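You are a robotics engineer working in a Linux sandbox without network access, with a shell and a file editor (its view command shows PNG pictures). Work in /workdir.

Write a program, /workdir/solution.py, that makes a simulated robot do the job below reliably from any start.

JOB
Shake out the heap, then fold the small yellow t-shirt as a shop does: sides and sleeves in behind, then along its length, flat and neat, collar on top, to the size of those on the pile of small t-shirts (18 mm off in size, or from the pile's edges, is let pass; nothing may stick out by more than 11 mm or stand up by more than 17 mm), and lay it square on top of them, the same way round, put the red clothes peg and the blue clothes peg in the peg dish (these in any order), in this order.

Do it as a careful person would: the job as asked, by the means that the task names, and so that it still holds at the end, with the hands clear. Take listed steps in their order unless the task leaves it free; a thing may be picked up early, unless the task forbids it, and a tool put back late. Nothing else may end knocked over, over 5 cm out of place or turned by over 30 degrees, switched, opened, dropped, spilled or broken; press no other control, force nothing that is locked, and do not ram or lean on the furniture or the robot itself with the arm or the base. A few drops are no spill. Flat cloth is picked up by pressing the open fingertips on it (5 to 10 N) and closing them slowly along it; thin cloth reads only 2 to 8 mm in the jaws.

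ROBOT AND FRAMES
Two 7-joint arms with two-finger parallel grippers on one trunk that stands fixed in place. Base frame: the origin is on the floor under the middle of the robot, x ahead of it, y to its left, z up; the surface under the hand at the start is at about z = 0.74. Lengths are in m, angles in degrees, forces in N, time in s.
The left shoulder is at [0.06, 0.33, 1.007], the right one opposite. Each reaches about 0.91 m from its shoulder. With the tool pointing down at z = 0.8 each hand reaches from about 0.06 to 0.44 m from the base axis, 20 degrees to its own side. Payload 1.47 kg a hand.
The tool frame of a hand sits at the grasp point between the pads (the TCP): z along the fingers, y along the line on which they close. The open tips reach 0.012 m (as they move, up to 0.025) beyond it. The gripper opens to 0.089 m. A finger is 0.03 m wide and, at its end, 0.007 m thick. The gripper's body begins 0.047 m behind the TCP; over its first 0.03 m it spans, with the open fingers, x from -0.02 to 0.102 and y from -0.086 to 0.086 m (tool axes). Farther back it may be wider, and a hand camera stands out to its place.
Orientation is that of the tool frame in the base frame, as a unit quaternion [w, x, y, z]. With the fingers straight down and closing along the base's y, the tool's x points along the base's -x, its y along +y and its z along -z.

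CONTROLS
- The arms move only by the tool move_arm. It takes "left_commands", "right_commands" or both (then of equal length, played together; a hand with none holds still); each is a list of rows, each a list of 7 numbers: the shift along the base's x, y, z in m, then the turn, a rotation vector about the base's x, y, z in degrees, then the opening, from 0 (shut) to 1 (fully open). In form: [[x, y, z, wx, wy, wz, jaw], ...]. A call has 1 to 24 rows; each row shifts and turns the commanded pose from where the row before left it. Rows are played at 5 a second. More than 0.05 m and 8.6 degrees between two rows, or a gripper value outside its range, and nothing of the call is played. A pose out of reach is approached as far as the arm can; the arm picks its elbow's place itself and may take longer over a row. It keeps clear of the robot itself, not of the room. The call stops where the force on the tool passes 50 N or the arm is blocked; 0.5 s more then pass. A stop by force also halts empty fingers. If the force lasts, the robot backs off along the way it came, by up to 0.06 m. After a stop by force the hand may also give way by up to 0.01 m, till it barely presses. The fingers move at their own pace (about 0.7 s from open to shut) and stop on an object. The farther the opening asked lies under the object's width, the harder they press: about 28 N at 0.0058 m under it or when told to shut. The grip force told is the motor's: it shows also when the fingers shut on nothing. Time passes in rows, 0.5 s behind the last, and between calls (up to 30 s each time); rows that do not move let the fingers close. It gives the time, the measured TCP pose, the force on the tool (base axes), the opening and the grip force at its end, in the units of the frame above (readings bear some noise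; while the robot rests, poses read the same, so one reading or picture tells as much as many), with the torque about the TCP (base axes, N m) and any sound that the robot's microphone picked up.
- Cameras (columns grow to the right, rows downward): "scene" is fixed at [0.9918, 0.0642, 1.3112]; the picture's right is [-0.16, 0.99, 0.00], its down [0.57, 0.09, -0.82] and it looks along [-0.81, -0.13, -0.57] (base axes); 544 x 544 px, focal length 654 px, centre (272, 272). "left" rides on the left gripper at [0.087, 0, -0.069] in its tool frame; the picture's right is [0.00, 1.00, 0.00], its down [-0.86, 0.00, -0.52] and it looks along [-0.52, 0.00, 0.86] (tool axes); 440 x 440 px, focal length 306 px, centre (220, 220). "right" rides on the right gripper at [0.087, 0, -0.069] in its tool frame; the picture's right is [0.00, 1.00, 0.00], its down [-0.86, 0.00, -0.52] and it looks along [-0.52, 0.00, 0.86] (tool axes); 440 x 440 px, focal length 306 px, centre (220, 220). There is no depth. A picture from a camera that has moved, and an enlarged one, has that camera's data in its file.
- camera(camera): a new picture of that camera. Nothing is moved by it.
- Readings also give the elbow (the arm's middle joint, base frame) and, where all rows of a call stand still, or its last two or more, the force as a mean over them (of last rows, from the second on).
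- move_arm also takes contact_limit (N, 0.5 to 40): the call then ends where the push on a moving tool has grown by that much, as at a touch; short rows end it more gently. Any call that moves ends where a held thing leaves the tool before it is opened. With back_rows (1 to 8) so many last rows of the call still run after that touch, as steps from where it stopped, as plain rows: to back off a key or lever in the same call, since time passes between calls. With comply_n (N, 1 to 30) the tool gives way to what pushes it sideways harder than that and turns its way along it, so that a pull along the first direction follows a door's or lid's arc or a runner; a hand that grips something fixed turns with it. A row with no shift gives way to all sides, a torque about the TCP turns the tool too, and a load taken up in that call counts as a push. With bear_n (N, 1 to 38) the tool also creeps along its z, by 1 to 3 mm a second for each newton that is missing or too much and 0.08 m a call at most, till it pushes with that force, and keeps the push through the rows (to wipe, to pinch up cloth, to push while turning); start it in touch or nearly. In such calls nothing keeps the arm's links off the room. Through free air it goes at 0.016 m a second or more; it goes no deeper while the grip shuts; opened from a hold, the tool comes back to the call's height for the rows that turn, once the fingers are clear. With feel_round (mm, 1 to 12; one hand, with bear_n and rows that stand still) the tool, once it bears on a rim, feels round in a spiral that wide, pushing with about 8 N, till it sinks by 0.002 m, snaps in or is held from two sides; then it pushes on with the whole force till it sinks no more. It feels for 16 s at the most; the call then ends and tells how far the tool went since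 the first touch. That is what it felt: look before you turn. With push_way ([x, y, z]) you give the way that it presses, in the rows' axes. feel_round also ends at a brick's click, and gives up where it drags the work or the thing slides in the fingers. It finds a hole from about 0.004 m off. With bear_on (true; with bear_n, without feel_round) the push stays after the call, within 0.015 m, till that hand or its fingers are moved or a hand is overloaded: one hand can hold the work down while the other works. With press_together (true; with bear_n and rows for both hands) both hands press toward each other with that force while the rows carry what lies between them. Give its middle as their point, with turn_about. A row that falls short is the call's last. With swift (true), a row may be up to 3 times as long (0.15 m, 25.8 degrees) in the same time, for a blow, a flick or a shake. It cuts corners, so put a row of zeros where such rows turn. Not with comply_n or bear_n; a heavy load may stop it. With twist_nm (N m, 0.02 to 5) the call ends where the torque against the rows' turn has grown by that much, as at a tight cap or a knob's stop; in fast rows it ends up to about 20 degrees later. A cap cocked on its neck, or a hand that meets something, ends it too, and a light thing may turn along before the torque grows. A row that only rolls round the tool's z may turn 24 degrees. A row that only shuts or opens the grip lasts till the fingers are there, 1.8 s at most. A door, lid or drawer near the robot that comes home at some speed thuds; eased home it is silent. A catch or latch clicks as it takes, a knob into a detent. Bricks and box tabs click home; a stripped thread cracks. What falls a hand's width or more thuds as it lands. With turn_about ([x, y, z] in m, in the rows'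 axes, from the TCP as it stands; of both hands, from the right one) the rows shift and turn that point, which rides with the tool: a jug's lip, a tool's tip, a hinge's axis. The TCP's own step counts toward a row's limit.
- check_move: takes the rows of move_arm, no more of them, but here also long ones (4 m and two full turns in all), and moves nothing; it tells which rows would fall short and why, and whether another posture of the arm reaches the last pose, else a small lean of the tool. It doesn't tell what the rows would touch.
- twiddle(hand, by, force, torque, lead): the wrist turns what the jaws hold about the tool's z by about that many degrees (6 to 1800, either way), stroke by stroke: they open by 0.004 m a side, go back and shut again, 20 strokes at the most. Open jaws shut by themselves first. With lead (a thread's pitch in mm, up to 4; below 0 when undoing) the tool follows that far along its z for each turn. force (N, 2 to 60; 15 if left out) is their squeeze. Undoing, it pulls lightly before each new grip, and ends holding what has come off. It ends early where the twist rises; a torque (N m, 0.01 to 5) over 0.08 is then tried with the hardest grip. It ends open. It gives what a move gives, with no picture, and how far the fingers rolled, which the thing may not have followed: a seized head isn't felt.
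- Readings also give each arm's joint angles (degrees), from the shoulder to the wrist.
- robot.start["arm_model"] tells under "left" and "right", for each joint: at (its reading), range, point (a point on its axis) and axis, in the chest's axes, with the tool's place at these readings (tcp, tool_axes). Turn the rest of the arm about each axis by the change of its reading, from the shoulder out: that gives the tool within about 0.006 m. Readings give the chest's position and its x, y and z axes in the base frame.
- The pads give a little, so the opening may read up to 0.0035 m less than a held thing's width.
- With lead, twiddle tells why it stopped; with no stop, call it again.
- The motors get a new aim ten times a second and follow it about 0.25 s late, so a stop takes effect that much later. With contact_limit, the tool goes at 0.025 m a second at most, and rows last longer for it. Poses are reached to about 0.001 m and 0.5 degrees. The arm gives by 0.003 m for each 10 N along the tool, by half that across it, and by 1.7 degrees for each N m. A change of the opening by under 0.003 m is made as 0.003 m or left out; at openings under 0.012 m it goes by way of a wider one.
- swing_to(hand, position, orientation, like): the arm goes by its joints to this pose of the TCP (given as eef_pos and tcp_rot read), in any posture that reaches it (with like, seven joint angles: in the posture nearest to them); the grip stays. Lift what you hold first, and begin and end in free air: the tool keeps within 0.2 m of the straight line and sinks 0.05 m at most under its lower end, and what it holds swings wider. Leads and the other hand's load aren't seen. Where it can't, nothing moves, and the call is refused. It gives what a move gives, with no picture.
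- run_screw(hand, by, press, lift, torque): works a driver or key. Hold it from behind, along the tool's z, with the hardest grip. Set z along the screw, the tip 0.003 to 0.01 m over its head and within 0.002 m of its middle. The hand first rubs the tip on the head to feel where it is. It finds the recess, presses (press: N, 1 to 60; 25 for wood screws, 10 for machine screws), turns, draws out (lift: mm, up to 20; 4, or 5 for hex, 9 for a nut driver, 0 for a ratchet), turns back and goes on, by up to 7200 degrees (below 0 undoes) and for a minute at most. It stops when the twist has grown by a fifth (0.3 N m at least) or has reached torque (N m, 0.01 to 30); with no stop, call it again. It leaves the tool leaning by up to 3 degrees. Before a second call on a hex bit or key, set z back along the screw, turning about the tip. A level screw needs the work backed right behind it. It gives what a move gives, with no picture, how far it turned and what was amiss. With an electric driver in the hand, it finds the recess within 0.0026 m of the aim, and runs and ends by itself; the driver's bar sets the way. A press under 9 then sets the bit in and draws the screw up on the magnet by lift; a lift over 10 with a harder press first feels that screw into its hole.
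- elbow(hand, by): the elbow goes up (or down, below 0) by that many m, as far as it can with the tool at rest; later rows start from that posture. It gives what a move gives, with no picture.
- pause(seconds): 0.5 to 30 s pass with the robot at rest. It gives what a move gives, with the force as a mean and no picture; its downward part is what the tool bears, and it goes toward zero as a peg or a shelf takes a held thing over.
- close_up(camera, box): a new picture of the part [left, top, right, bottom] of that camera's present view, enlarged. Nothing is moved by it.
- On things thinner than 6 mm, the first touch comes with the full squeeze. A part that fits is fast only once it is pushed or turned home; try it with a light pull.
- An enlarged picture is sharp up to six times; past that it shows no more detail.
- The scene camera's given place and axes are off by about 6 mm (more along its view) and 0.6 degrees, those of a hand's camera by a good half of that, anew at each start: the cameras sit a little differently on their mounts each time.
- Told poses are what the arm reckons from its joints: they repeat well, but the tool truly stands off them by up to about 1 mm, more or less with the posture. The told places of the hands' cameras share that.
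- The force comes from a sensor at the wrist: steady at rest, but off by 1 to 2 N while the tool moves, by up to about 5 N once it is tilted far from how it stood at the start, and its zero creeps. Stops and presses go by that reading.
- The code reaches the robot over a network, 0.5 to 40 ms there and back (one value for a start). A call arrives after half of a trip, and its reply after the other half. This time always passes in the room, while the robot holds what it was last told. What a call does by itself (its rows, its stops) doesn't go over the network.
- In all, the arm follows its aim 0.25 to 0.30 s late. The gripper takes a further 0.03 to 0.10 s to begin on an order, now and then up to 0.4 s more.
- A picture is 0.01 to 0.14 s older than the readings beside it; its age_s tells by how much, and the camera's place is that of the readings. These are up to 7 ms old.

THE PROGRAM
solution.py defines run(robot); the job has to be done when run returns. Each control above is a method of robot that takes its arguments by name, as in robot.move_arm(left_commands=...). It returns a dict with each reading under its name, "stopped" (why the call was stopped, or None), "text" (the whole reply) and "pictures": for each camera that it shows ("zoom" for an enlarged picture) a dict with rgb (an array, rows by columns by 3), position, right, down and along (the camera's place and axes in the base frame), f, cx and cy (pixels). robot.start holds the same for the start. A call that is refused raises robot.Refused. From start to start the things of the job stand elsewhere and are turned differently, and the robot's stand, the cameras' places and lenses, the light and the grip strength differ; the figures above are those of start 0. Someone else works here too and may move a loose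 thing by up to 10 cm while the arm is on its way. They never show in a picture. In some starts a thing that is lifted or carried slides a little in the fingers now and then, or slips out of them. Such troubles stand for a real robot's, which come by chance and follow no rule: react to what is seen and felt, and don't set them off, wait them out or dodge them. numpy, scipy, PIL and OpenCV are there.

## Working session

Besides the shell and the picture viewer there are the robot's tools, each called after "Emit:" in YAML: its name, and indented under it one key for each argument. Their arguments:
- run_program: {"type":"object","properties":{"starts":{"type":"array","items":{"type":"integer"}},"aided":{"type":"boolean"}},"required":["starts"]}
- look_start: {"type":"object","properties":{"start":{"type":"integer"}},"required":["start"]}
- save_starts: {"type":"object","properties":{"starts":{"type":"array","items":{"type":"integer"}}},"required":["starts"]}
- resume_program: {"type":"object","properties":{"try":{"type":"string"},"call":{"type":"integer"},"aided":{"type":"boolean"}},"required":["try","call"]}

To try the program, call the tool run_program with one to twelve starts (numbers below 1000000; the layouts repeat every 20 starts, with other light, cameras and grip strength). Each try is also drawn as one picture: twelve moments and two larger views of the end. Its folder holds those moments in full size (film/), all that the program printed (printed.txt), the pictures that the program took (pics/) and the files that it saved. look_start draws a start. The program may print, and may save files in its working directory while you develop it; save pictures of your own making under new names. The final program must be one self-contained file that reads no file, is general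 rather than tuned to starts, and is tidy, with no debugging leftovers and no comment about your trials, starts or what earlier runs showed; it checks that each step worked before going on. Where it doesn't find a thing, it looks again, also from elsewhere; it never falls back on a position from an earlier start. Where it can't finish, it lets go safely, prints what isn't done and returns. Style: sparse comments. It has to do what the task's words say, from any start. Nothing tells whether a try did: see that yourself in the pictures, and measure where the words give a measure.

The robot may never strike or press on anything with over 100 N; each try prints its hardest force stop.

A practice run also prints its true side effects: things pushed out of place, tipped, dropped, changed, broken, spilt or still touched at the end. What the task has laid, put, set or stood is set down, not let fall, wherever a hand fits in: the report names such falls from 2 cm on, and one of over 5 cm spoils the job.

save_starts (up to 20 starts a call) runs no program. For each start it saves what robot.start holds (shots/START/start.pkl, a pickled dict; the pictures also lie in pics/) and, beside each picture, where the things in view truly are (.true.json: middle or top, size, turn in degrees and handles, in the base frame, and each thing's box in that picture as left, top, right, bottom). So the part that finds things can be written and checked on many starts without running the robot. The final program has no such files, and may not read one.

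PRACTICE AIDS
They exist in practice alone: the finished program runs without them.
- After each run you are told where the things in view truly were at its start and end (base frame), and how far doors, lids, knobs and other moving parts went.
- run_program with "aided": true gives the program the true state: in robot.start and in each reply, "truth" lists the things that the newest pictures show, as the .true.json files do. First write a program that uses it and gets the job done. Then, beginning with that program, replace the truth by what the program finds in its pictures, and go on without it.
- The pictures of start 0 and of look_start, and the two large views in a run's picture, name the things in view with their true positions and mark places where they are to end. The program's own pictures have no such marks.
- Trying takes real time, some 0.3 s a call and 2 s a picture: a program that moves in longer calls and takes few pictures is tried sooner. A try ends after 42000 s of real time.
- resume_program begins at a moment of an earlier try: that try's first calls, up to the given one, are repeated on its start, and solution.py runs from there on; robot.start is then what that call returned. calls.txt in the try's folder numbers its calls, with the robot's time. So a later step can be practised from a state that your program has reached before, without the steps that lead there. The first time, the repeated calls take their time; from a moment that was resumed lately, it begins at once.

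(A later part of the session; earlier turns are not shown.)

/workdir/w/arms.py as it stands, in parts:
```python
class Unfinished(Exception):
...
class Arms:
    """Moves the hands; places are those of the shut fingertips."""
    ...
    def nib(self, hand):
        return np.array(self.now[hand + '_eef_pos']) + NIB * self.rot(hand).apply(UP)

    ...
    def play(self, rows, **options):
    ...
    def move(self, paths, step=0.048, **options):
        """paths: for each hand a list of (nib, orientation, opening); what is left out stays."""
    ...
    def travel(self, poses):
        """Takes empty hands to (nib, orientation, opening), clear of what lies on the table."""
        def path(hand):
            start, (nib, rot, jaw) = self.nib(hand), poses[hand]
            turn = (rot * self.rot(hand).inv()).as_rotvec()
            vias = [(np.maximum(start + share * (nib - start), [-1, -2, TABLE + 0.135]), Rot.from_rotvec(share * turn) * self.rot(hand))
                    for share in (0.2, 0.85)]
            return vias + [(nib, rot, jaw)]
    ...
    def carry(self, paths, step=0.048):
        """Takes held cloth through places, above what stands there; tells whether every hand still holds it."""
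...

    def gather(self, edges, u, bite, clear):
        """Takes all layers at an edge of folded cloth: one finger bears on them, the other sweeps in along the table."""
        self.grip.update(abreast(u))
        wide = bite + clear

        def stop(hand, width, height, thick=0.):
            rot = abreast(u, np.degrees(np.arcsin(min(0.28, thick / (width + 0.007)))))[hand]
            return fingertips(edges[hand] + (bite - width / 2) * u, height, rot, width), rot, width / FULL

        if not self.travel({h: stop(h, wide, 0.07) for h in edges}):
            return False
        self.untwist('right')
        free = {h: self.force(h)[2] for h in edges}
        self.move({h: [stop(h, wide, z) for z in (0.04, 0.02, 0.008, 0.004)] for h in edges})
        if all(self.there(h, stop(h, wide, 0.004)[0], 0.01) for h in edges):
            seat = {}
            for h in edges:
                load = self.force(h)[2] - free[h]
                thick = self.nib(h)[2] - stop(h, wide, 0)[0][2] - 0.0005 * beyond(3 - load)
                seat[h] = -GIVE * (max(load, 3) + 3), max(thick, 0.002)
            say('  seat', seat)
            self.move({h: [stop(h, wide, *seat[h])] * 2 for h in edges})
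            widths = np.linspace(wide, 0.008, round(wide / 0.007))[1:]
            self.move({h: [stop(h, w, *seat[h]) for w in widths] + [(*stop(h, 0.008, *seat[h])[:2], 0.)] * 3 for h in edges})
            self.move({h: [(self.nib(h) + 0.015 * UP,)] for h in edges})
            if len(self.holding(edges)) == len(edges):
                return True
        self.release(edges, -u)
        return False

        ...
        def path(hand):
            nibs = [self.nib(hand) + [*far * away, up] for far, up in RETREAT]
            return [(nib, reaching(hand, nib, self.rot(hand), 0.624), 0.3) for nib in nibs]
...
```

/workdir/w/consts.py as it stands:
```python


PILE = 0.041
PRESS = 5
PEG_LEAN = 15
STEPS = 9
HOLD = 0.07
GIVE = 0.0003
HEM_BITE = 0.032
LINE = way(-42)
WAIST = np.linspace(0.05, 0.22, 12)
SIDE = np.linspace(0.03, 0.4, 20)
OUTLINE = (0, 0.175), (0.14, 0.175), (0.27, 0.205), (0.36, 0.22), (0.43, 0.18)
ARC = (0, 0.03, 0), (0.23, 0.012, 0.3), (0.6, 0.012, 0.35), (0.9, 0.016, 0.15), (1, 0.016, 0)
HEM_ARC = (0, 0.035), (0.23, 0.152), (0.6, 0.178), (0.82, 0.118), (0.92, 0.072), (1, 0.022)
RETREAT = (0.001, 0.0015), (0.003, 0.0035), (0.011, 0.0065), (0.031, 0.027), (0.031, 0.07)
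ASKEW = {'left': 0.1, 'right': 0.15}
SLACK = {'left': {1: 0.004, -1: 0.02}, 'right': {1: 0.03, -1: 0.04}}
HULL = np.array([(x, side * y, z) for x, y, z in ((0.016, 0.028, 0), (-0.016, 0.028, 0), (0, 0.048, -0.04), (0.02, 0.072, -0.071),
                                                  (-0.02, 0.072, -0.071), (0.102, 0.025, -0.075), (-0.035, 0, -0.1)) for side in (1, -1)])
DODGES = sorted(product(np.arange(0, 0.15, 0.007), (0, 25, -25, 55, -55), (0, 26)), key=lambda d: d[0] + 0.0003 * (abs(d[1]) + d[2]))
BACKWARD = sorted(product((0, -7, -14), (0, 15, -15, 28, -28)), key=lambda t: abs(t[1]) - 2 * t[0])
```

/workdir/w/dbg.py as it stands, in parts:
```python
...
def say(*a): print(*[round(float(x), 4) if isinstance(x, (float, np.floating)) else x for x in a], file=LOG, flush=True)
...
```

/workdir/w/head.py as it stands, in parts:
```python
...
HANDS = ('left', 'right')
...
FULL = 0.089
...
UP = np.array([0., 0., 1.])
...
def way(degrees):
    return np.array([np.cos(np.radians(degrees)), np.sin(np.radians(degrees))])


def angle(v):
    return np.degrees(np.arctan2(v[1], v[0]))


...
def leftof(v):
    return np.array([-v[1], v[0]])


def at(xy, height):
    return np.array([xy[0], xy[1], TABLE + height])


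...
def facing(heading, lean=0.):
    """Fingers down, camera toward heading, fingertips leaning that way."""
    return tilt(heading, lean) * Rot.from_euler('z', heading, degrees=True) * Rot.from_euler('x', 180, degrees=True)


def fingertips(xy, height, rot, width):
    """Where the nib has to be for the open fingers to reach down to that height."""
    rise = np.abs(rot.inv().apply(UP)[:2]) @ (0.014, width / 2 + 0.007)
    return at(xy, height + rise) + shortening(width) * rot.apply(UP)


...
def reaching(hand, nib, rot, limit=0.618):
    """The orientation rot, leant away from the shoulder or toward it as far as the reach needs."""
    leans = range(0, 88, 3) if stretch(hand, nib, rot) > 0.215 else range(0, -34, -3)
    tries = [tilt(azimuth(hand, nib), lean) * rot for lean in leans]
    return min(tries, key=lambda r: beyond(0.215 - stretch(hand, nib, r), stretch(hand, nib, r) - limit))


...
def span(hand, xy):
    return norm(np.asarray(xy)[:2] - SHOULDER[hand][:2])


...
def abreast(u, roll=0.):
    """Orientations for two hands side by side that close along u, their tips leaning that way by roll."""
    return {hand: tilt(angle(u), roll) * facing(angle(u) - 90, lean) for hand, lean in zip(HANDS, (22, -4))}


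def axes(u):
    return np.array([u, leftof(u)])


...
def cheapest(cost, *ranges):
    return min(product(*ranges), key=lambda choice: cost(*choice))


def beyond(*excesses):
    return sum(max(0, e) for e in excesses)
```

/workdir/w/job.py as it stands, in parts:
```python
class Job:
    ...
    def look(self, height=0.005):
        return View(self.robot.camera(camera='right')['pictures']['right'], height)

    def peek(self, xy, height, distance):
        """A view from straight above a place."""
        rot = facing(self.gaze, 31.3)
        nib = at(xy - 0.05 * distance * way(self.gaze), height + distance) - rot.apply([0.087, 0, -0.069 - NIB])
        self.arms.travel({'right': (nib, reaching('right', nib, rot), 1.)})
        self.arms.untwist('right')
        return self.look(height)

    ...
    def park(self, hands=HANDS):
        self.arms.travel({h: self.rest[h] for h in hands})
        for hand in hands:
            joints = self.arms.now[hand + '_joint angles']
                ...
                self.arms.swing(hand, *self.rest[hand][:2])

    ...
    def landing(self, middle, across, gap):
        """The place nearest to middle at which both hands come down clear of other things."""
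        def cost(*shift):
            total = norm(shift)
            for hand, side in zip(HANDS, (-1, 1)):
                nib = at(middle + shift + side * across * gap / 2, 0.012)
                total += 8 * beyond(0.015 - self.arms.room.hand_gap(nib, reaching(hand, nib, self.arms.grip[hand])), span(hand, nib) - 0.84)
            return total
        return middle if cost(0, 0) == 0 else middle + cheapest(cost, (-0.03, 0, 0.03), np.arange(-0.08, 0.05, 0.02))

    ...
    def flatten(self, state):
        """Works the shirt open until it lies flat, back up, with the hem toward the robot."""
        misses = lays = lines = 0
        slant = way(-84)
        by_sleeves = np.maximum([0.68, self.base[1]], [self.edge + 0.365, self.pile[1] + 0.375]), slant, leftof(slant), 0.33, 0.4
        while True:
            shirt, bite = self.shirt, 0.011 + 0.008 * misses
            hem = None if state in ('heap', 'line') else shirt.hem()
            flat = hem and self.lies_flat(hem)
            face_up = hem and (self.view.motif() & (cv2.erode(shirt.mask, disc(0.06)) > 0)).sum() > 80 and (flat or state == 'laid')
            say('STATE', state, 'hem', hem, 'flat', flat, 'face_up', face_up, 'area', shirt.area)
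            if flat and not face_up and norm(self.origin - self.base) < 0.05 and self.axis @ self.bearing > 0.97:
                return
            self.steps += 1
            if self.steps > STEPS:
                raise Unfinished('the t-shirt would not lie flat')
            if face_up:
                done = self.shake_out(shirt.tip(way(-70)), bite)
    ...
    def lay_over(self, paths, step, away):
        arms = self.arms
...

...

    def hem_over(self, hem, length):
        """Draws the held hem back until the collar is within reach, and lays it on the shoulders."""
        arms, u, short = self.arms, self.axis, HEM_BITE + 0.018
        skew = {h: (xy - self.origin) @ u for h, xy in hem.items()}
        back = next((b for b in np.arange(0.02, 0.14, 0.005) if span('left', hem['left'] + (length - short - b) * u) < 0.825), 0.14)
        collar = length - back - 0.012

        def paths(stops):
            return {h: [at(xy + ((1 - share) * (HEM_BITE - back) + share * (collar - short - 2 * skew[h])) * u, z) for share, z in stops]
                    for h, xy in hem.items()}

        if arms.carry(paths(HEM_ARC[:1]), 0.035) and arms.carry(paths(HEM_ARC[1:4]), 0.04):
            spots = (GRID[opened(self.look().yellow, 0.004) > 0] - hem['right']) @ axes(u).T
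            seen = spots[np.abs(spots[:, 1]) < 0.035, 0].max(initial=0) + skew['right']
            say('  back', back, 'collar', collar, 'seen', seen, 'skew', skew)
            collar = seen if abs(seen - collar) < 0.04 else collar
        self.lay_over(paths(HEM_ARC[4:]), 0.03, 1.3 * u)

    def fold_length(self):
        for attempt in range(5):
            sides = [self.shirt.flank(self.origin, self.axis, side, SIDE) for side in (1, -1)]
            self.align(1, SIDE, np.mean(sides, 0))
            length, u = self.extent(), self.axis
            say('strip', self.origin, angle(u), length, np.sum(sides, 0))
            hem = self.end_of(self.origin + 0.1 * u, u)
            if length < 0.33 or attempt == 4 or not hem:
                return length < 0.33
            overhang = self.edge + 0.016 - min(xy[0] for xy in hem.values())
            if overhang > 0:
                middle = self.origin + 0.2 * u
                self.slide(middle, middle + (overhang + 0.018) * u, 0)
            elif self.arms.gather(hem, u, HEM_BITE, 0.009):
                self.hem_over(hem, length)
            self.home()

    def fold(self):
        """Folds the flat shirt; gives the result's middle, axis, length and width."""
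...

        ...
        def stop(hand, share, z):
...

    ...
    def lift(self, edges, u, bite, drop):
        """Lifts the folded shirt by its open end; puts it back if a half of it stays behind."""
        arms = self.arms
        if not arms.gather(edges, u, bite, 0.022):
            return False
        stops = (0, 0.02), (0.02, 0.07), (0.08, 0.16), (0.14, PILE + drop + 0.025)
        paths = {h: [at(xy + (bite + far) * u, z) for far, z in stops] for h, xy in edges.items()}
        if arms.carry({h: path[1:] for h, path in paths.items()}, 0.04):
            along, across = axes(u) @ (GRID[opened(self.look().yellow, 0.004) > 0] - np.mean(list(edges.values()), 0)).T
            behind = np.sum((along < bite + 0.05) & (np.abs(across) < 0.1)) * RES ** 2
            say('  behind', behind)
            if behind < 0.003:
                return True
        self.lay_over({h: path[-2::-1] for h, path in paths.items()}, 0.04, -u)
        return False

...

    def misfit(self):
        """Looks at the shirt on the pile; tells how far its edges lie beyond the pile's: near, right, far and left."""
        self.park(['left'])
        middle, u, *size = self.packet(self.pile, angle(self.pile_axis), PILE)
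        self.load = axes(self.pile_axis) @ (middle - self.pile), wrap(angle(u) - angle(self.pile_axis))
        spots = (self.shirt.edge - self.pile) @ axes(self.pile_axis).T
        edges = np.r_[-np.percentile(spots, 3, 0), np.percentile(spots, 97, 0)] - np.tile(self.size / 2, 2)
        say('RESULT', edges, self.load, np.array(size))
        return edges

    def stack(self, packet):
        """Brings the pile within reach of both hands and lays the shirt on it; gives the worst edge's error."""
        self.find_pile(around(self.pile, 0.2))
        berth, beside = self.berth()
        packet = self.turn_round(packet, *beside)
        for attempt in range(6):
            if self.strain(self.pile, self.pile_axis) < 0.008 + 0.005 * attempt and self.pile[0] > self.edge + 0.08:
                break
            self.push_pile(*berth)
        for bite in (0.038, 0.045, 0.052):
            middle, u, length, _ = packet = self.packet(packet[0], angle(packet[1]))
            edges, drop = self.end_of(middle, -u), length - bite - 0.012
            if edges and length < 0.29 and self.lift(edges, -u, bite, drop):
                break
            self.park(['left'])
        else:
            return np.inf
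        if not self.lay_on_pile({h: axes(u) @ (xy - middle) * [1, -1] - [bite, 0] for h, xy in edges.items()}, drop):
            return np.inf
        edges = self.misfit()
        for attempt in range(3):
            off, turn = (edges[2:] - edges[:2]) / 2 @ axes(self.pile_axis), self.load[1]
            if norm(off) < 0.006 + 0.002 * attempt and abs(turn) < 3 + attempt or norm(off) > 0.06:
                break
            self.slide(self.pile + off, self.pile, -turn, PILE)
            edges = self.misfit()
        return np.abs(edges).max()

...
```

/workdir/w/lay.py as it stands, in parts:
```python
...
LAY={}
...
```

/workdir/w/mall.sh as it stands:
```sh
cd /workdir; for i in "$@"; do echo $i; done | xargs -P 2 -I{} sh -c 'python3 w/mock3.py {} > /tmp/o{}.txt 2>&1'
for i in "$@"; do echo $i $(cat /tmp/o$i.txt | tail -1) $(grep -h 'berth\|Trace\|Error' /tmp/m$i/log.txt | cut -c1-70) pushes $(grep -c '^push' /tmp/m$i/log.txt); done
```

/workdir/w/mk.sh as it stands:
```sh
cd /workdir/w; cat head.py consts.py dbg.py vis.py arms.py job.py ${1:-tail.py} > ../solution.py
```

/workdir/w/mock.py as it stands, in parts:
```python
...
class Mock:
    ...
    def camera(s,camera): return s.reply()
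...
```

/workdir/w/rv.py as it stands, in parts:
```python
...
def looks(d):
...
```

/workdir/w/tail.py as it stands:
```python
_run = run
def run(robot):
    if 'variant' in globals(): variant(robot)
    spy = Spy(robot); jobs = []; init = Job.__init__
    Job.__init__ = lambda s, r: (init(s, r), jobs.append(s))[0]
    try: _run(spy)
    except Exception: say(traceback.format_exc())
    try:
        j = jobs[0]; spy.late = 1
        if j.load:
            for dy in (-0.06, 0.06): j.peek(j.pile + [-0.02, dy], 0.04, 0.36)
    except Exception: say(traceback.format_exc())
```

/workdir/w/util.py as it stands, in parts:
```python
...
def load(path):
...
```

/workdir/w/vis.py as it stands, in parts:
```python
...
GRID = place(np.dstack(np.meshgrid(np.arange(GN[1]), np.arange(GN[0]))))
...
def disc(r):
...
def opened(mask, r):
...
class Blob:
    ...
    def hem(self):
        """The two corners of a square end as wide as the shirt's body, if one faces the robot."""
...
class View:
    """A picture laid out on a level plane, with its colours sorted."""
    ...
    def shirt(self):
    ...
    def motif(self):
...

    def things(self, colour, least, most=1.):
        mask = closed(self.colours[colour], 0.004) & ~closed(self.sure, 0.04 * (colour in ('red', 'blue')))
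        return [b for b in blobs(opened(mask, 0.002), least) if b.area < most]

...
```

```bash
cd /workdir; cat w/lat.py; python3 w/lay.py | head -30; grep -h "back " runs/025_start*/log.txt
```

```text
import sys; sys.path.insert(0,'/workdir/w')
from rv import *
exec(open('/workdir/w/head.py').read()+open('/workdir/w/consts.py').read()+'say=lambda *a:0\n'+open('/workdir/w/vis.py').read())
np.set_printoptions(precision=3,suppress=True,linewidth=200); tiles=[]
for s in sys.argv[2].split(','):
    d=f'/workdir/runs/{sys.argv[1]}_start{s}'; L=open(d+'/log.txt').read().split('\n'); F={n:(f,t) for f,n,c,t,_ in looks(d)}; n=0; row=[]
    for l in L:
        m=re.match(r'#(\d+) look \w+ (\S+)',l)
        if m:
            n=int(m[1])
            if 'hem_over' in m[2]: mid=n
        if l.startswith('strip'):
            v=[float(x) for x in re.findall(r'-?\d+\.\d*',l)]
            if v[3]>0.33: o,u,ns=np.array(v[:2]),way(v[2]),n
            else: np_=n
    sh=View(load(F[ns][0])).shirt(); st=np.array([0.02,0.04,0.06,0.2,0.25,0.38,0.4,0.42,0.44])
    a,b=(sh.flank(o,u,k,st) for k in (1,-1)); lat=lambda t:[round(float((np.array(q[:2])-o)@leftof(u))*1000) for q in t['own_corners'][:2]+[t['neck']]]
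    print(s,((a-b)/2*1000).round(),lat(F[ns][1]),lat(F[mid][1]),lat(F[np_][1]))
    for k in (ns,mid,np_+2):
        p=load(F[k][0]); A,B=np.meshgrid(np.arange(0.52,0.0,-0.0013),np.arange(0.145,-0.145,-0.0013),indexing='ij')
        P=o+A[...,None]*u+B[...,None]*leftof(u); uv,_=project(p,np.dstack([P,np.full(A.shape,0.748)]))
        im=cv2.remap(p['rgb'],(uv[...,0]-.5).astype('f4'),(uv[...,1]-.5).astype('f4'),cv2.INTER_LINEAR)
        for b_ in (-0.105,0,0.105): im[::4,int((0.145-b_)/0.0013)]=(0,0,255)
        cv2.putText(im,s,(4,14),0,0.5,(0,0,255),1); row.append(im)
    tiles.append(np.vstack(row))
save('/workdir/w/a.png',np.hstack(tiles))
0 edge 0.258 heap [0.49, -0.2] pile ([0.54, -0.53], -86.0) dish ([0.51, 0.14], -83.0) hamper ([0.76, 0.18], -62.0) []
1 edge 0.302 heap [0.54, -0.31] pile ([0.54, -0.67], -97.0) dish ([0.53, 0.08], 175.0) hamper ([0.75, 0.12], -59.0) ['catalogue drawer p', 'catalogue drawer k']
2 edge 0.206 heap [0.44, -0.3] pile ([0.42, -0.64], -100.0) dish ([0.47, 0.03], -93.0) hamper ([0.7, 0.08], -84.0) ['catalogue drawer l', 'catalogue drawer p']
3 edge 0.356 heap [0.59, -0.31] pile ([0.61, -0.65], -87.0) dish ([0.62, 0.01], -65.0) hamper None ['catalogue drawer k', 'catalogue drawer p', 'catalogue drawer o']
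4 edge 0.362 heap [0.59, -0.26] pile ([0.61, -0.61], -79.0) dish ([0.62, 0.11], -81.0) hamper ([0.85, 0.14], -116.0) []
5 edge 0.402 heap [0.64, -0.31] pile ([0.61, -0.65], -87.0) dish ([0.69, 0.01], 162.0) hamper None ['catalogue drawer k', 'catalogue drawer p', 'catalogue drawer o']
6 edge 0.4 heap [0.64, -0.31] pile ([0.65, -0.67], -82.0) dish ([0.64, 0.06], -107.0) hamper ([0.84, 0.06], -88.0) ['catalogue drawer k', 'catalogue drawer p', 'catalogue drawer o']
7 edge 0.256 heap [0.49, -0.3] pile ([0.52, -0.66], -99.0) dish ([0.53, 0.07], -171.0) hamper ([0.73, 0.12], -103.0) ['catalogue drawer l', 'catalogue drawer p', 'catalogue drawer k']
8 edge 0.256 heap [0.49, -0.26] pile ([0.5, -0.59], -74.0) dish ([0.49, 0.05], -77.0) hamper ([0.73, 0.14], -100.0) []
9 edge 0.406 heap [0.64, -0.3] pile ([0.61, -0.64], -77.0) dish ([0.64, 0.0], -5.0) hamper None ['catalogue drawer k', 'catalogue drawer p', 'catalogue drawer o']
10 edge 0.304 heap [0.54, -0.21] pile ([0.51, -0.56], -75.0) dish ([0.53, 0.12], -103.0) hamper ([0.76, 0.21], -115.0) []
11 edge 0.402 heap [0.64, -0.31] pile ([0.61, -0.7], -70.0) dish ([0.63, 0.03], -127.0) hamper None ['catalogue drawer k', 'catalogue drawer p', 'catalogue drawer o']
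12 edge 0.402 heap [0.64, -0.25] pile ([0.68, -0.61], -70.0) dish ([0.63, 0.05], -71.0) hamper ([0.84, 0.1], -104.0) ['catalogue drawer k', 'catalogue drawer p']
13 edge 0.202 heap [0.44, -0.31] pile ([0.41, -0.66], -85.0) dish ([0.44, 0.04], -105.0) hamper ([0.7, 0.06], -77.0) ['catalogue drawer h', 'catalogue drawer l', 'catalogue drawer p']
14 edge 0.25 heap [0.49, -0.21] pile ([0.47, -0.54], -101.0) dish ([0.46, 0.21], 91.0) hamper ([0.74, 0.19], -117.0) []
15 edge 0.354 heap [0.59, -0.31] pile ([0.62, -0.7], -79.0) dish ([0.57, 0.09], -153.0) hamper ([0.77, 0.09], -89.0) ['catalogue drawer k', 'catalogue drawer p', 'catalogue drawer o']
16 edge 0.406 heap [0.64, -0.3] pile ([0.68, -0.66], -108.0) dish ([0.63, 0.04], -64.0) hamper ([0.86, 0.07], -94.0) ['catalogue drawer k', 'catalogue drawer p', 'catalogue drawer o']
17 edge 0.204 heap [0.44, -0.2] pile ([0.48, -0.56], -100.0) dish ([0.49, 0.14], -115.0) hamper ([0.7, 0.15], -71.0) []
18 edge 0.308 heap [0.54, -0.3] pile ([0.56, -0.69], -92.0) dish ([0.54, 0.04], -91.0) hamper ([0.8, 0.06], -116.0) ['catalogue drawer h', 'catalogue drawer l', 'catalogue drawer p', 'catalogue drawer k']
19 edge 0.254 heap [0.49, -0.25] pile ([0.46, -0.63], -77.0) dish ([0.5, 0.05], -75.0) hamper ([0.73, 0.11], -118.0) []
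  back 0.02 collar 0.4489 seen 0.4772 skew {'left': np.float64(-0.0060786296448435495), 'right': np.float64(-0.000600391898098689)}
  back 0.125 collar 0.3527 seen 0.3603 skew {'left': np.float64(-0.0011252900753442336), 'right': np.float64(-0.0021071170915002344)}
  back 0.11 collar 0.3429 seen 0.3787 skew {'left': np.float64(0.002928571661868126), 'right': np.float64(-0.006022938105233719)}
  back 0.105 collar 0.3431 seen 0.3778 skew {'left': np.float64(0.005866394388387979), 'right': np.float64(-0.0066692624977821345)}
  back 0.14 collar 0.2975 seen 0.3346 skew {'left': np.float64(0.008651858723994002), 'right': np.float64(-0.01243646041784301)}
  back 0.1 collar 0.3765 seen 0.3966 skew {'left': np.float64(-0.000992032549175356), 'right': np.float64(-0.0001103200755245437)}
  back 0.115 collar 0.3666 seen 0.3654 skew {'left': np.float64(0.0036855491598952487), 'right': np.float64(-0.006212798893882931)}
  back 0.025 collar 0.4458 seen 0.4632 skew {'left': np.float64(0.003645722359442667), 'right': np.float64(-0.006414205635127497)}
  back 0.14 collar 0.3149 seen 0.3501 skew {'left': np.float64(-0.0016827150256056998), 'right': np.float64(0.00022060962441828487)}
  back 0.14 collar 0.3416 seen 0.3553 skew {'left': np.float64(0.0005655054935767784), 'right': np.float64(-0.0014140496414549507)}
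  back 0.14 collar 0.3193 seen 0.3501 skew {'left': np.float64(0.0110979782121178), 'right': np.float64(-0.005859041289668143)}
```

```bash
cd /workdir/w; for f in head consts arms job vis; do cp $f.py ${f}_v6.py; done
python3 - <<'E'
def sub(f,a,b):
    s=open(f).read(); assert s.count(a)==1,(f,a,s.count(a)); open(f,'w').write(s.replace(a,b))
sub('head.py','zip(HANDS, (22, -4))','zip(HANDS, (9, -6))')
sub('consts.py','HOLD = 0.07\n','HOLD = 0.072\n')
sub('consts.py','GIVE = 0.0003','GIVE = 0.0004')
sub('arms.py','def gather(self, edges, u, bite, clear):','def gather(self, edges, u, bite, clear, steepest):')
sub('arms.py','abreast(u, np.degrees(np.arcsin(min(0.28, thick / (width + 0.007)))))[hand]','abreast(u, min(steepest, np.degrees(thick / (width + 0.007))))[hand]')
sub('arms.py','seat[h] = -GIVE * (max(load, 3) + 3), max(thick, 0.002)','seat[h] = -GIVE * (5.5 + beyond(3 - load)), max(thick, 0.002)')
sub('arms.py','''            self.move({h: [stop(h, wide, *seat[h])] * 2 for h in edges})
            widths = np.linspace(wide, 0.008, round(wide / 0.007))[1:]
            self.move({h: [stop(h, w, *seat[h]) for w in widths] + [(*stop(h, 0.008, *seat[h])[:2], 0.)] * 3 for h in edges})
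            self.move({h: [(self.nib(h) + 0.015 * UP,)] for h in edges})
''','''            widths = wide, *np.linspace(wide, 0.008, round(wide / 0.007))
            self.move({h: [stop(h, w, *seat[h]) for w in widths] for h in edges}, contact_limit=22)
            self.play({h: [[0, 0, z, 0, 0, 0, 0] for z in (0, 0.02)] for h in edges})
''')
sub('job.py','self.arms.gather(hem, u, HEM_BITE, 0.009)','self.arms.gather(hem, u, HEM_BITE, 0.009, 7)')
sub('job.py','arms.gather(edges, u, bite, 0.022)','arms.gather(edges, u, bite, 0.022, 15)')
s=open('job.py').read(); a=s.index('    def hem_over'); b=s.index('    def fold_length')
s=s[:a]+'''    def hem_over(self, hem, length):
        """Draws the held hem back until the collar is within reach, and lays it on the shoulders."""
        arms, u, short = self.arms, self.axis, HEM_BITE + 0.032
        skew = {h: (xy - self.origin) @ u for h, xy in hem.items()}
        back = next((b for b in np.arange(0.02, 0.19, 0.005) if span('left', hem['left'] + (length - b + 0.02 - short) * u) < 0.8
                     or hem['right'][0] + HEM_BITE - b < 0.25), 0.19)
        collar, aside = length - back + 0.008, 0

        def paths(stops):
            return {h: [at(xy + [(1 - share) * (HEM_BITE - back) + share * (collar - short - 2 * skew[h]), share * aside] @ axes(u), z)
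                        for share, z in stops] for h, xy in hem.items()}

        def shoulders(points, end):
            along, across = axes(u) @ (points - self.origin).T
            return np.percentile(np.r_[0, across[np.abs(end - 0.052 - along) < 0.018]], [1, 99])

        if arms.carry(paths(HEM_ARC[:1]), 0.035) and arms.carry(paths(HEM_ARC[1:4]), 0.04):
            cloth = GRID[opened(self.look().yellow, 0.004) > 0]
            along, across = axes(u) @ (cloth - self.origin).T
            seen = along[np.abs(across + HOLD) < 0.035].max(initial=0)
            say('  back', back, 'collar', collar, 'seen', seen, 'skew', np.array(list(skew.values())), shoulders(cloth, seen), shoulders(self.shirt.points, length))
            if abs(seen - collar) < 0.05:
                collar = seen
                aside = np.clip(shoulders(cloth, seen)[0] + np.ptp(shoulders(self.shirt.points, length)) / 2, -0.04, 0.04)
        self.lay_over(paths(HEM_ARC[4:]), 0.03, 1.3 * u)

'''+s[b:]
open('job.py','w').write(s)
sub('job.py','for bite in (0.038, 0.045, 0.052):','for bite in (0.043, 0.05, 0.057):')
sub('job.py','* [1, -1] - [bite, 0] for h','* [1, -1] - [bite - 0.008, 0] for h')
sub('job.py','cheapest(cost, (-0.03, 0, 0.03), np.arange(-0.08, 0.05, 0.02))','cheapest(cost, np.linspace(-0.06, 0.06, 5), np.arange(-0.14, 0.05, 0.02))')
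sub('job.py',"face_up = hem and (self.view.motif() & (cv2.erode(shirt.mask, disc(0.06)) > 0)).sum() > 80 and (flat or state == 'laid')","face_up = hem and self.view.printed(shirt, 0.06) and (flat or state == 'laid')")
sub('vis.py','''    def things(self, colour''','''    def printed(self, shirt, inset):
        """Whether the print on the shirt's front is in view."""
        return (self.motif() & (cv2.erode(shirt.mask, disc(inset)) > 0)).sum() > 80

    def things(self, colour''')
sub('job.py','''    def misfit(self):''','''    def pat(self):
        """Presses the shirt on the pile flat with the open fingertips."""
        stops = []
        for spot in product((-0.085, -0.03, 0.025), (0.024, -0.024)):
            xy = self.pile + spot @ axes(self.pile_axis)
            rot = reaching('right', at(xy, PILE), facing(angle(self.pile_axis)))
            stops += [(fingertips(xy, PILE + z, rot, FULL), rot, 1.) for z in (0.06, 0.022, 0.012, 0.007, 0.03, 0.06)]
        if self.arms.travel({'right': stops[0]}):
            self.arms.move({'right': stops[1:]})

    def misfit(self):''')
sub('job.py','''            edges = self.misfit()
        return np.abs(edges).max()''','''            edges = self.misfit()
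        return np.abs(edges).max() if self.view.printed(self.shirt, 0.02) else np.inf''')
E
cat > asd.py <<'E'
import sys; sys.path.insert(0,'/workdir/w')
from rv import *
exec(open('/workdir/w/head.py').read()+open('/workdir/w/consts.py').read()+'say=lambda *a:0\n'+open('/workdir/w/vis.py').read())
np.set_printoptions(precision=3,suppress=True,linewidth=200)
for s in sys.argv[2].split(','):
    d=f'/workdir/runs/{sys.argv[1]}_start{s}'; L=open(d+'/log.txt').read().split('\n'); F={n:(f,t) for f,n,c,t,_ in looks(d)}; n=0; mid=None; res=[]
    for l in L:
        m=re.match(r'#(\d+) look \w+ (\S+)',l)
        if m:
            n=int(m[1])
            if 'hem_over' in m[2]: mid=n
        if l.startswith('RESULT'): res.append(n)
        if l.startswith('strip'):
            v=[float(x) for x in re.findall(r'-?\d+\.\d*',l)]
            if v[3]>0.33: o,u,ns,length=np.array(v[:2]),way(v[2]),n,v[3]
    if mid is None: continue
    sh=View(load(F[ns][0])).shirt()
    def shoulders(points, end):
        along, across = axes(u) @ (points - o).T
        return np.percentile(np.r_[0, across[np.abs(end - 0.052 - along) < 0.018]], [1, 99])
    cloth = GRID[opened(View(load(F[mid][0])).yellow, 0.004) > 0]
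    along, across = axes(u) @ (cloth - o).T
    seen = along[np.abs(across + HOLD) < 0.035].max(initial=0)
    lat=lambda t:round(float((np.array(t['neck'][:2])-o)@leftof(u))*1000)
    a,b=shoulders(sh.points,length),shoulders(cloth,seen)
    out=''
    if res:
        V=View(load(F[res[-1]][0]),0.053); S=V.shirt(); m=V.motif() & (cv2.erode(S.mask, disc(0.02)) > 0); out=(m.sum(), (GRID[m>0].mean(0)-S.centre) if m.sum() else None)
    print(s,a,b,'aside',round(1000*(b[0]+np.ptp(a)/2)),'neck',lat(F[ns][1]),lat(F[mid][1]),out)
E
ls ../runs | grep 025; python3 asd.py 025 $(ls ../runs | grep 025_start | sed 's/.*start//' | paste -sd,)
```

```text
025_start700
025_start702
025_start703
025_start704
025_start705
025_start707
025_start708
025_start710
025_start712
025_start713
025_start716
025_start718
700 [-0.106  0.102] [-0.099  0.117] aside 6 neck -3 -2 (np.int64(321), array([-0.048, -0.01 ]))
702 [-0.105  0.112] [-0.117  0.103] aside -8 neck 10 -5 (np.int64(338), array([-0.059, -0.019]))
703 [-0.106  0.1  ] [-0.128  0.085] aside -25 neck -10 -31 (np.int64(356), array([-0.035, -0.018]))
704 [-0.107  0.102] [-0.109  0.095] aside -5 neck -2 -11 (np.int64(309), array([-0.037, -0.026]))
705 [-0.116  0.117] [-0.136  0.116] aside -20 neck -7 -34 (np.int64(217), array([-0.042,  0.002]))
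707 [-0.111  0.111] [-0.113  0.108] aside -2 neck -5 -12 (np.int64(302), array([-0.038, -0.02 ]))
708 [-0.115  0.103] [-0.127  0.091] aside -18 neck -17 -37 (np.int64(313), array([-0.036, -0.006]))
710 [-0.111  0.105] [-0.1    0.137] aside 8 neck -5 -5 (np.int64(0), None)
712 [-0.111  0.102] [-0.141  0.071] aside -34 neck 14 -15 (np.int64(329), array([-0.034, -0.024]))
713 [-0.117  0.109] [-0.126  0.106] aside -13 neck -2 -11 (np.int64(264), array([-0.055, -0.015]))
716 [-0.114  0.117] [-0.12   0.111] aside -4 neck 16 2 (np.int64(298), array([-0.037, -0.034]))
```

```bash
cd /workdir; for d in runs/025_start*; do echo $d $(grep -E "lift\.(gather|carry)" $d/log.txt | grep -oE "w0\.[0-9]+" | tail -6 | paste -sd' ') $(grep -E "behind|WORST" $d/log.txt | paste -sd' '); done; grep -h seat runs/025_start*/log.txt | sed 's/np.float64//g' | cut -c1-150 | awk 'NR<=24'
```

```text
runs/025_start700 w0.0081 w0.0081 w0.0065 w0.0068 w0.006 w0.0068 behind 0.0 WORST 0.0078
runs/025_start702 w0.0076 w0.0064 w0.0044 w0.0056 w0.0044 w0.0056 behind 0.0 WORST 0.007
runs/025_start703 w0.0029 w0.0073 w0.0029 w0.0065 w0.0029 w0.0065 behind 0.0 WORST 0.0074
runs/025_start704 w0.004 w0.008 w0.004 w0.0073 w0.004 w0.0067 behind 0.0 WORST 0.0105
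runs/025_start705 w0.0039 w0.0057 w0.0039 w0.0036 w0.0039 w0.0036 behind 0.0 WORST 0.0134
runs/025_start707 w0.0075 w0.0081 w0.004 w0.0068 w0.004 w0.0064 behind 0.0 WORST 0.0049
runs/025_start708 w0.0032 w0.0068 w0.0023 w0.0049 w0.0023 w0.0043 behind 0.0 WORST 0.0061
runs/025_start710 w0.0079 w0.0072 w0.0032 w0.0065 w0.0032 w0.0065 behind 0.0 WORST 0.0092
runs/025_start712 w0.004 w0.0088 w0.0036 w0.0072 w0.0036 w0.0065 behind 0.0 WORST 0.0065
runs/025_start713 w0.0072 w0.0072 w0.004 w0.0065 w0.004 w0.0065 behind 0.0 WORST 0.0039
runs/025_start716 w0.0079 w0.0076 w0.0068 w0.0065 w0.0068 w0.004 behind 0.0 WORST 0.0076
runs/025_start718
  seat {'left': (-0.0018, (0.002205946196869847)), 'right': (-0.0018, (0.0031226948893028246))}
  seat {'left': (-0.0018, (0.005989023739336618)), 'right': ((-0.0020399999999999997), (0.0060821530631857135))}
  seat {'left': (-0.0018, (0.0027723594794724924)), 'right': (-0.0018, (0.0038630522698356712))}
  seat {'left': (-0.0018, (0.0050352735769535195)), 'right': ((-0.0024), (0.006181585151987856))}
  seat {'left': (-0.0018, (0.00337692675416011)), 'right': (-0.0018, (0.003217665434751306))}
  seat {'left': (-0.0018, (0.0038928422286984682)), 'right': ((-0.00231), (0.006480070279429873))}
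  seat {'left': (-0.0018, (0.00418836088944799)), 'right': (-0.0018, (0.0028200283455441684))}
  seat {'left': ((-0.0019799999999999996), (0.005267249112006267)), 'right': ((-0.0021), (0.0063808402723589674))}
  seat {'left': (-0.0018, (0.0037307212646618022)), 'right': (-0.0018, (0.004618778678833735))}
  seat {'left': (-0.0018, (0.004595096071236238)), 'right': ((-0.0028499999999999997), (0.00817564568100193))}
  seat {'left': (-0.0018, (0.0034136659024573647)), 'right': (-0.0018, (0.0036653377341159758))}
  seat {'left': (-0.0018, (0.003897734719089863)), 'right': ((-0.0023699999999999997), (0.006889309132359744))}
  seat {'left': (-0.0018, (0.0038503777208466435)), 'right': (-0.0018, (0.0031653124547682495))}
  seat {'left': (-0.0018, (0.003741212461695948)), 'right': ((-0.0025199999999999997), (0.0069874942584271515))}
  seat {'left': (-0.0018, (0.003272689898571763)), 'right': (-0.0018, (0.0033162403890533605))}
  seat {'left': (-0.0018, (0.006393004526024082)), 'right': ((-0.00225), (0.00639155506037159))}
  seat {'left': (-0.0018, (0.0036543258578031934)), 'right': (-0.0018, (0.003415368876958847))}
  seat {'left': (-0.0018, (0.003693027175569786)), 'right': ((-0.0024599999999999995), (0.006884764946679112))}
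  seat {'left': (-0.0018, (0.0033843093043268665)), 'right': (-0.0018, (0.003363615387133174))}
  seat {'left': (-0.0018, (0.005270595448916488)), 'right': ((-0.0021899999999999997), (0.006576969502833485))}
  seat {'left': (-0.0018, (0.0048875999848431665)), 'right': (-0.0018, (0.004513238710765466))}
  seat {'left': ((-0.0019199999999999998), (0.0060412044719807545)), 'right': ((-0.0023699999999999997), (0.007278105293241244))}
```

```bash
cd /workdir/w; cat > var.py <<'E'

def stereo(j, xy):
    j.park(['left'])
    for dy in (-0.06, 0.06): j.peek(xy + [-0.02, dy], 0.04, 0.36)
def dev_shirt(s):
    s.flatten('heap')
    packet = s.fold()
    if not (packet and np.abs(packet[2:] - s.size).max() < 0.06): raise Unfinished('size')
    worst = s.stack(packet)
    say('WORST', worst)
    if s.load:
        stereo(s, s.pile); s.pat(); say('PATTED'); s.misfit()
_slide = Job.slide
def slide(s, middle, goal, turn, base=0.):
    s.slid = base > 0; say('SLIDE', middle, goal - middle, turn, base)
    _slide(s, middle, goal, turn, base)
Job.slide = slide
_carry = Arms.carry
def carry(s, paths, step=0.048):
    if sys._getframe(1).f_code.co_name == 'lift':
        _carry(s, {h: [at((p[0] + p[1]) / 2, 0.06)] for h, p in paths.items()}, step)
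        for c in HANDS: s.robot.camera(camera=c)
        paths = {h: p[1:] for h, p in paths.items()}
    return _carry(s, paths, step)
Arms.carry = carry
_spread, _shake = Job.spread, Job.shake_out
def late():
    if time.time() - T0 > 4300: raise Unfinished('flatten took too long')
Job.spread = lambda s, *a: late() or _spread(s, *a)
Job.shake_out = lambda s, *a: late() or _shake(s, *a)
Job.do_shirt = dev_shirt
Job.do_pegs = lambda s: None
E
cd /workdir; sh w/mk.sh "fake.py var.py tail.py"; sh w/mall.sh 0 2 5 14; tail -n 3 /tmp/m*/log.txt | cut -c1-200; grep -c "pat" /tmp/m*/log.txt; grep -h "Traceback" -A12 /tmp/m*/log.txt | head -40
```

```text
0 Done. berth [ 0.465 -0.46 ] 20 [ 0.655 -0.12 ] 20 0.0026 pushes 3
2 Done. berth [ 0.413 -0.48 ] 15 [ 0.61 -0.18] 10 0.0045 pushes 3
5 Done. berth [ 0.519 -0.45 ] 30 [ 0.564 -0.15 ] 30 0.0197 pushes 3
14 Done. berth [ 0.397 -0.46 ] 5 [ 0.655 -0.12 ] 0 0.0041 pushes 3
==> /tmp/m0/log.txt <==
#151 look right peek.look
#152 [201.3s/9] peek.travel r:[ 0.456 -0.476  1.036] F[0. 0. 0.] w0.089 J[20  0  0 90  0 90  0]
#153 look right peek.look

==> /tmp/m1/log.txt <==
#82 look right peek.look
#83 [114.7s/11] peek.travel r:[ 0.467 -0.611  1.036] F[0. 0. 0.] w0.089 J[20  0  0 90  0 90  0]
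#84 look right peek.look

==> /tmp/m10/log.txt <==
#98 look right peek.look
#99 [111.4s/5] peek.travel r:[ 0.436 -0.495  1.036] F[0. 0. 0.] w0.089 J[20  0  0 90  0 90  0]
#100 look right peek.look

==> /tmp/m11/log.txt <==
#91 look right peek.look
#92 [125.6s/7] peek.travel r:[ 0.537 -0.635  1.036] F[0. 0. 0.] w0.089 J[20  0  0 90  0 90  0]
#93 look right peek.look

==> /tmp/m12/log.txt <==
#98 look right peek.look
#99 [118.2s/9] peek.travel r:[ 0.601 -0.546  1.036] F[0. 0. 0.] w0.089 J[20  0  0 90  0 90  0]
#100 look right peek.look

==> /tmp/m13/log.txt <==
#84 look right peek.look
#85 [114.8s/7] peek.travel r:[ 0.328 -0.604  1.036] F[0. 0. 0.] w0.089 J[20  0  0 90  0 90  0]
#86 look right peek.look

==> /tmp/m14/log.txt <==
#156 look right peek.look
#157 [210.0s/9] peek.travel r:[ 0.396 -0.477  1.036] F[0. 0. 0.] w0.089 J[20  0  0 90  0 90  0]
#158 look right peek.look

==> /tmp/m15/log.txt <==
#84 look right peek.look
#85 [115.0s/12] peek.travel r:[ 0.539 -0.637  1.036] F[0. 0. 0.] w0.089 J[20  0  0 90  0 90  0]
#86 look right peek.look

==> /tmp/m16/log.txt <==
#91 look right peek.look
#92 [126.0s/9] peek.travel r:[ 0.608 -0.596  1.036] F[0. 0. 0.] w0.089 J[20  0  0 90  0 90  0]
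#93 look right peek.look

==> /tmp/m17/log.txt <==
#155 look right peek.look
#156 [208.8s/8] peek.travel r:[ 0.399 -0.502  1.036] F[0. 0. 0.] w0.089 J[20  0  0 90  0 90  0]
#157 look right peek.look

==> /tmp/m18/log.txt <==
#84 look right peek.look
#85 [116.0s/9] peek.travel r:[ 0.482 -0.634  1.036] F[0. 0. 0.] w0.089 J[20  0  0 90  0 90  0]
#86 look right peek.look

==> /tmp/m19/log.txt <==
#96 look right peek.look
#97 [111.9s/5] peek.travel r:[ 0.383 -0.572  1.036] F[0. 0. 0.] w0.089 J[20  0  0 90  0 90  0]
#98 look right peek.look

==> /tmp/m2/log.txt <==
#151 look right peek.look
#152 [204.3s/10] peek.travel r:[ 0.344 -0.579  1.036] F[0. 0. 0.] w0.089 J[20  0  0 90  0 90  0]
#153 look right peek.look

==> /tmp/m3/log.txt <==
#84 look right peek.look
#85 [119.8s/8] peek.travel r:[ 0.531 -0.595  1.036] F[0. 0. 0.] w0.089 J[20  0  0 90  0 90  0]
#86 look right peek.look

==> /tmp/m4/log.txt <==
#98 look right peek.look
#99 [113.0s/11] peek.travel r:[ 0.532 -0.553  1.036] F[0. 0. 0.] w0.089 J[20  0  0 90  0 90  0]
#100 look right peek.look

==> /tmp/m5/log.txt <==
#150 look right peek.look
#151 [199.6s/9] peek.travel r:[ 0.53  -0.589  1.036] F[0. 0. 0.] w0.089 J[20  0  0 90  0 90  0]
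#152 look right peek.look

==> /tmp/m6/log.txt <==
#84 look right peek.look
#85 [118.6s/10] peek.travel r:[ 0.571 -0.611  1.036] F[0. 0. 0.] w0.089 J[20  0  0 90  0 90  0]
#86 look right peek.look

==> /tmp/m7/log.txt <==
#82 look right peek.look
#83 [114.3s/8] peek.travel r:[ 0.44  -0.598  1.036] F[0. 0. 0.] w0.089 J[20  0  0 90  0 90  0]
#84 look right peek.look

==> /tmp/m8/log.txt <==
#82 look right peek.look
#83 [111.5s/5] peek.travel r:[ 0.426 -0.528  1.036] F[0. 0. 0.] w0.089 J[20  0  0 90  0 90  0]
#84 look right peek.look

==> /tmp/m9/log.txt <==
#84 look right peek.look
#85 [119.4s/11] peek.travel r:[ 0.533 -0.584  1.036] F[0. 0. 0.] w0.089 J[20  0  0 90  0 90  0]
#86 look right peek.look
/tmp/m0/log.txt:3
/tmp/m1/log.txt:0
/tmp/m10/log.txt:0
/tmp/m11/log.txt:0
/tmp/m12/log.txt:0
/tmp/m13/log.txt:0
/tmp/m14/log.txt:3
/tmp/m15/log.txt:0
/tmp/m16/log.txt:0
/tmp/m17/log.txt:0
/tmp/m18/log.txt:0
/tmp/m19/log.txt:0
/tmp/m2/log.txt:3
/tmp/m3/log.txt:0
/tmp/m4/log.txt:0
/tmp/m5/log.txt:3
/tmp/m6/log.txt:0
/tmp/m7/log.txt:0
/tmp/m8/log.txt:0
/tmp/m9/log.txt:0
```

```bash
cd /workdir; sh w/mk.sh "var.py tail.py"; python3 -m py_compile solution.py && echo ok
```

```text
ok
```

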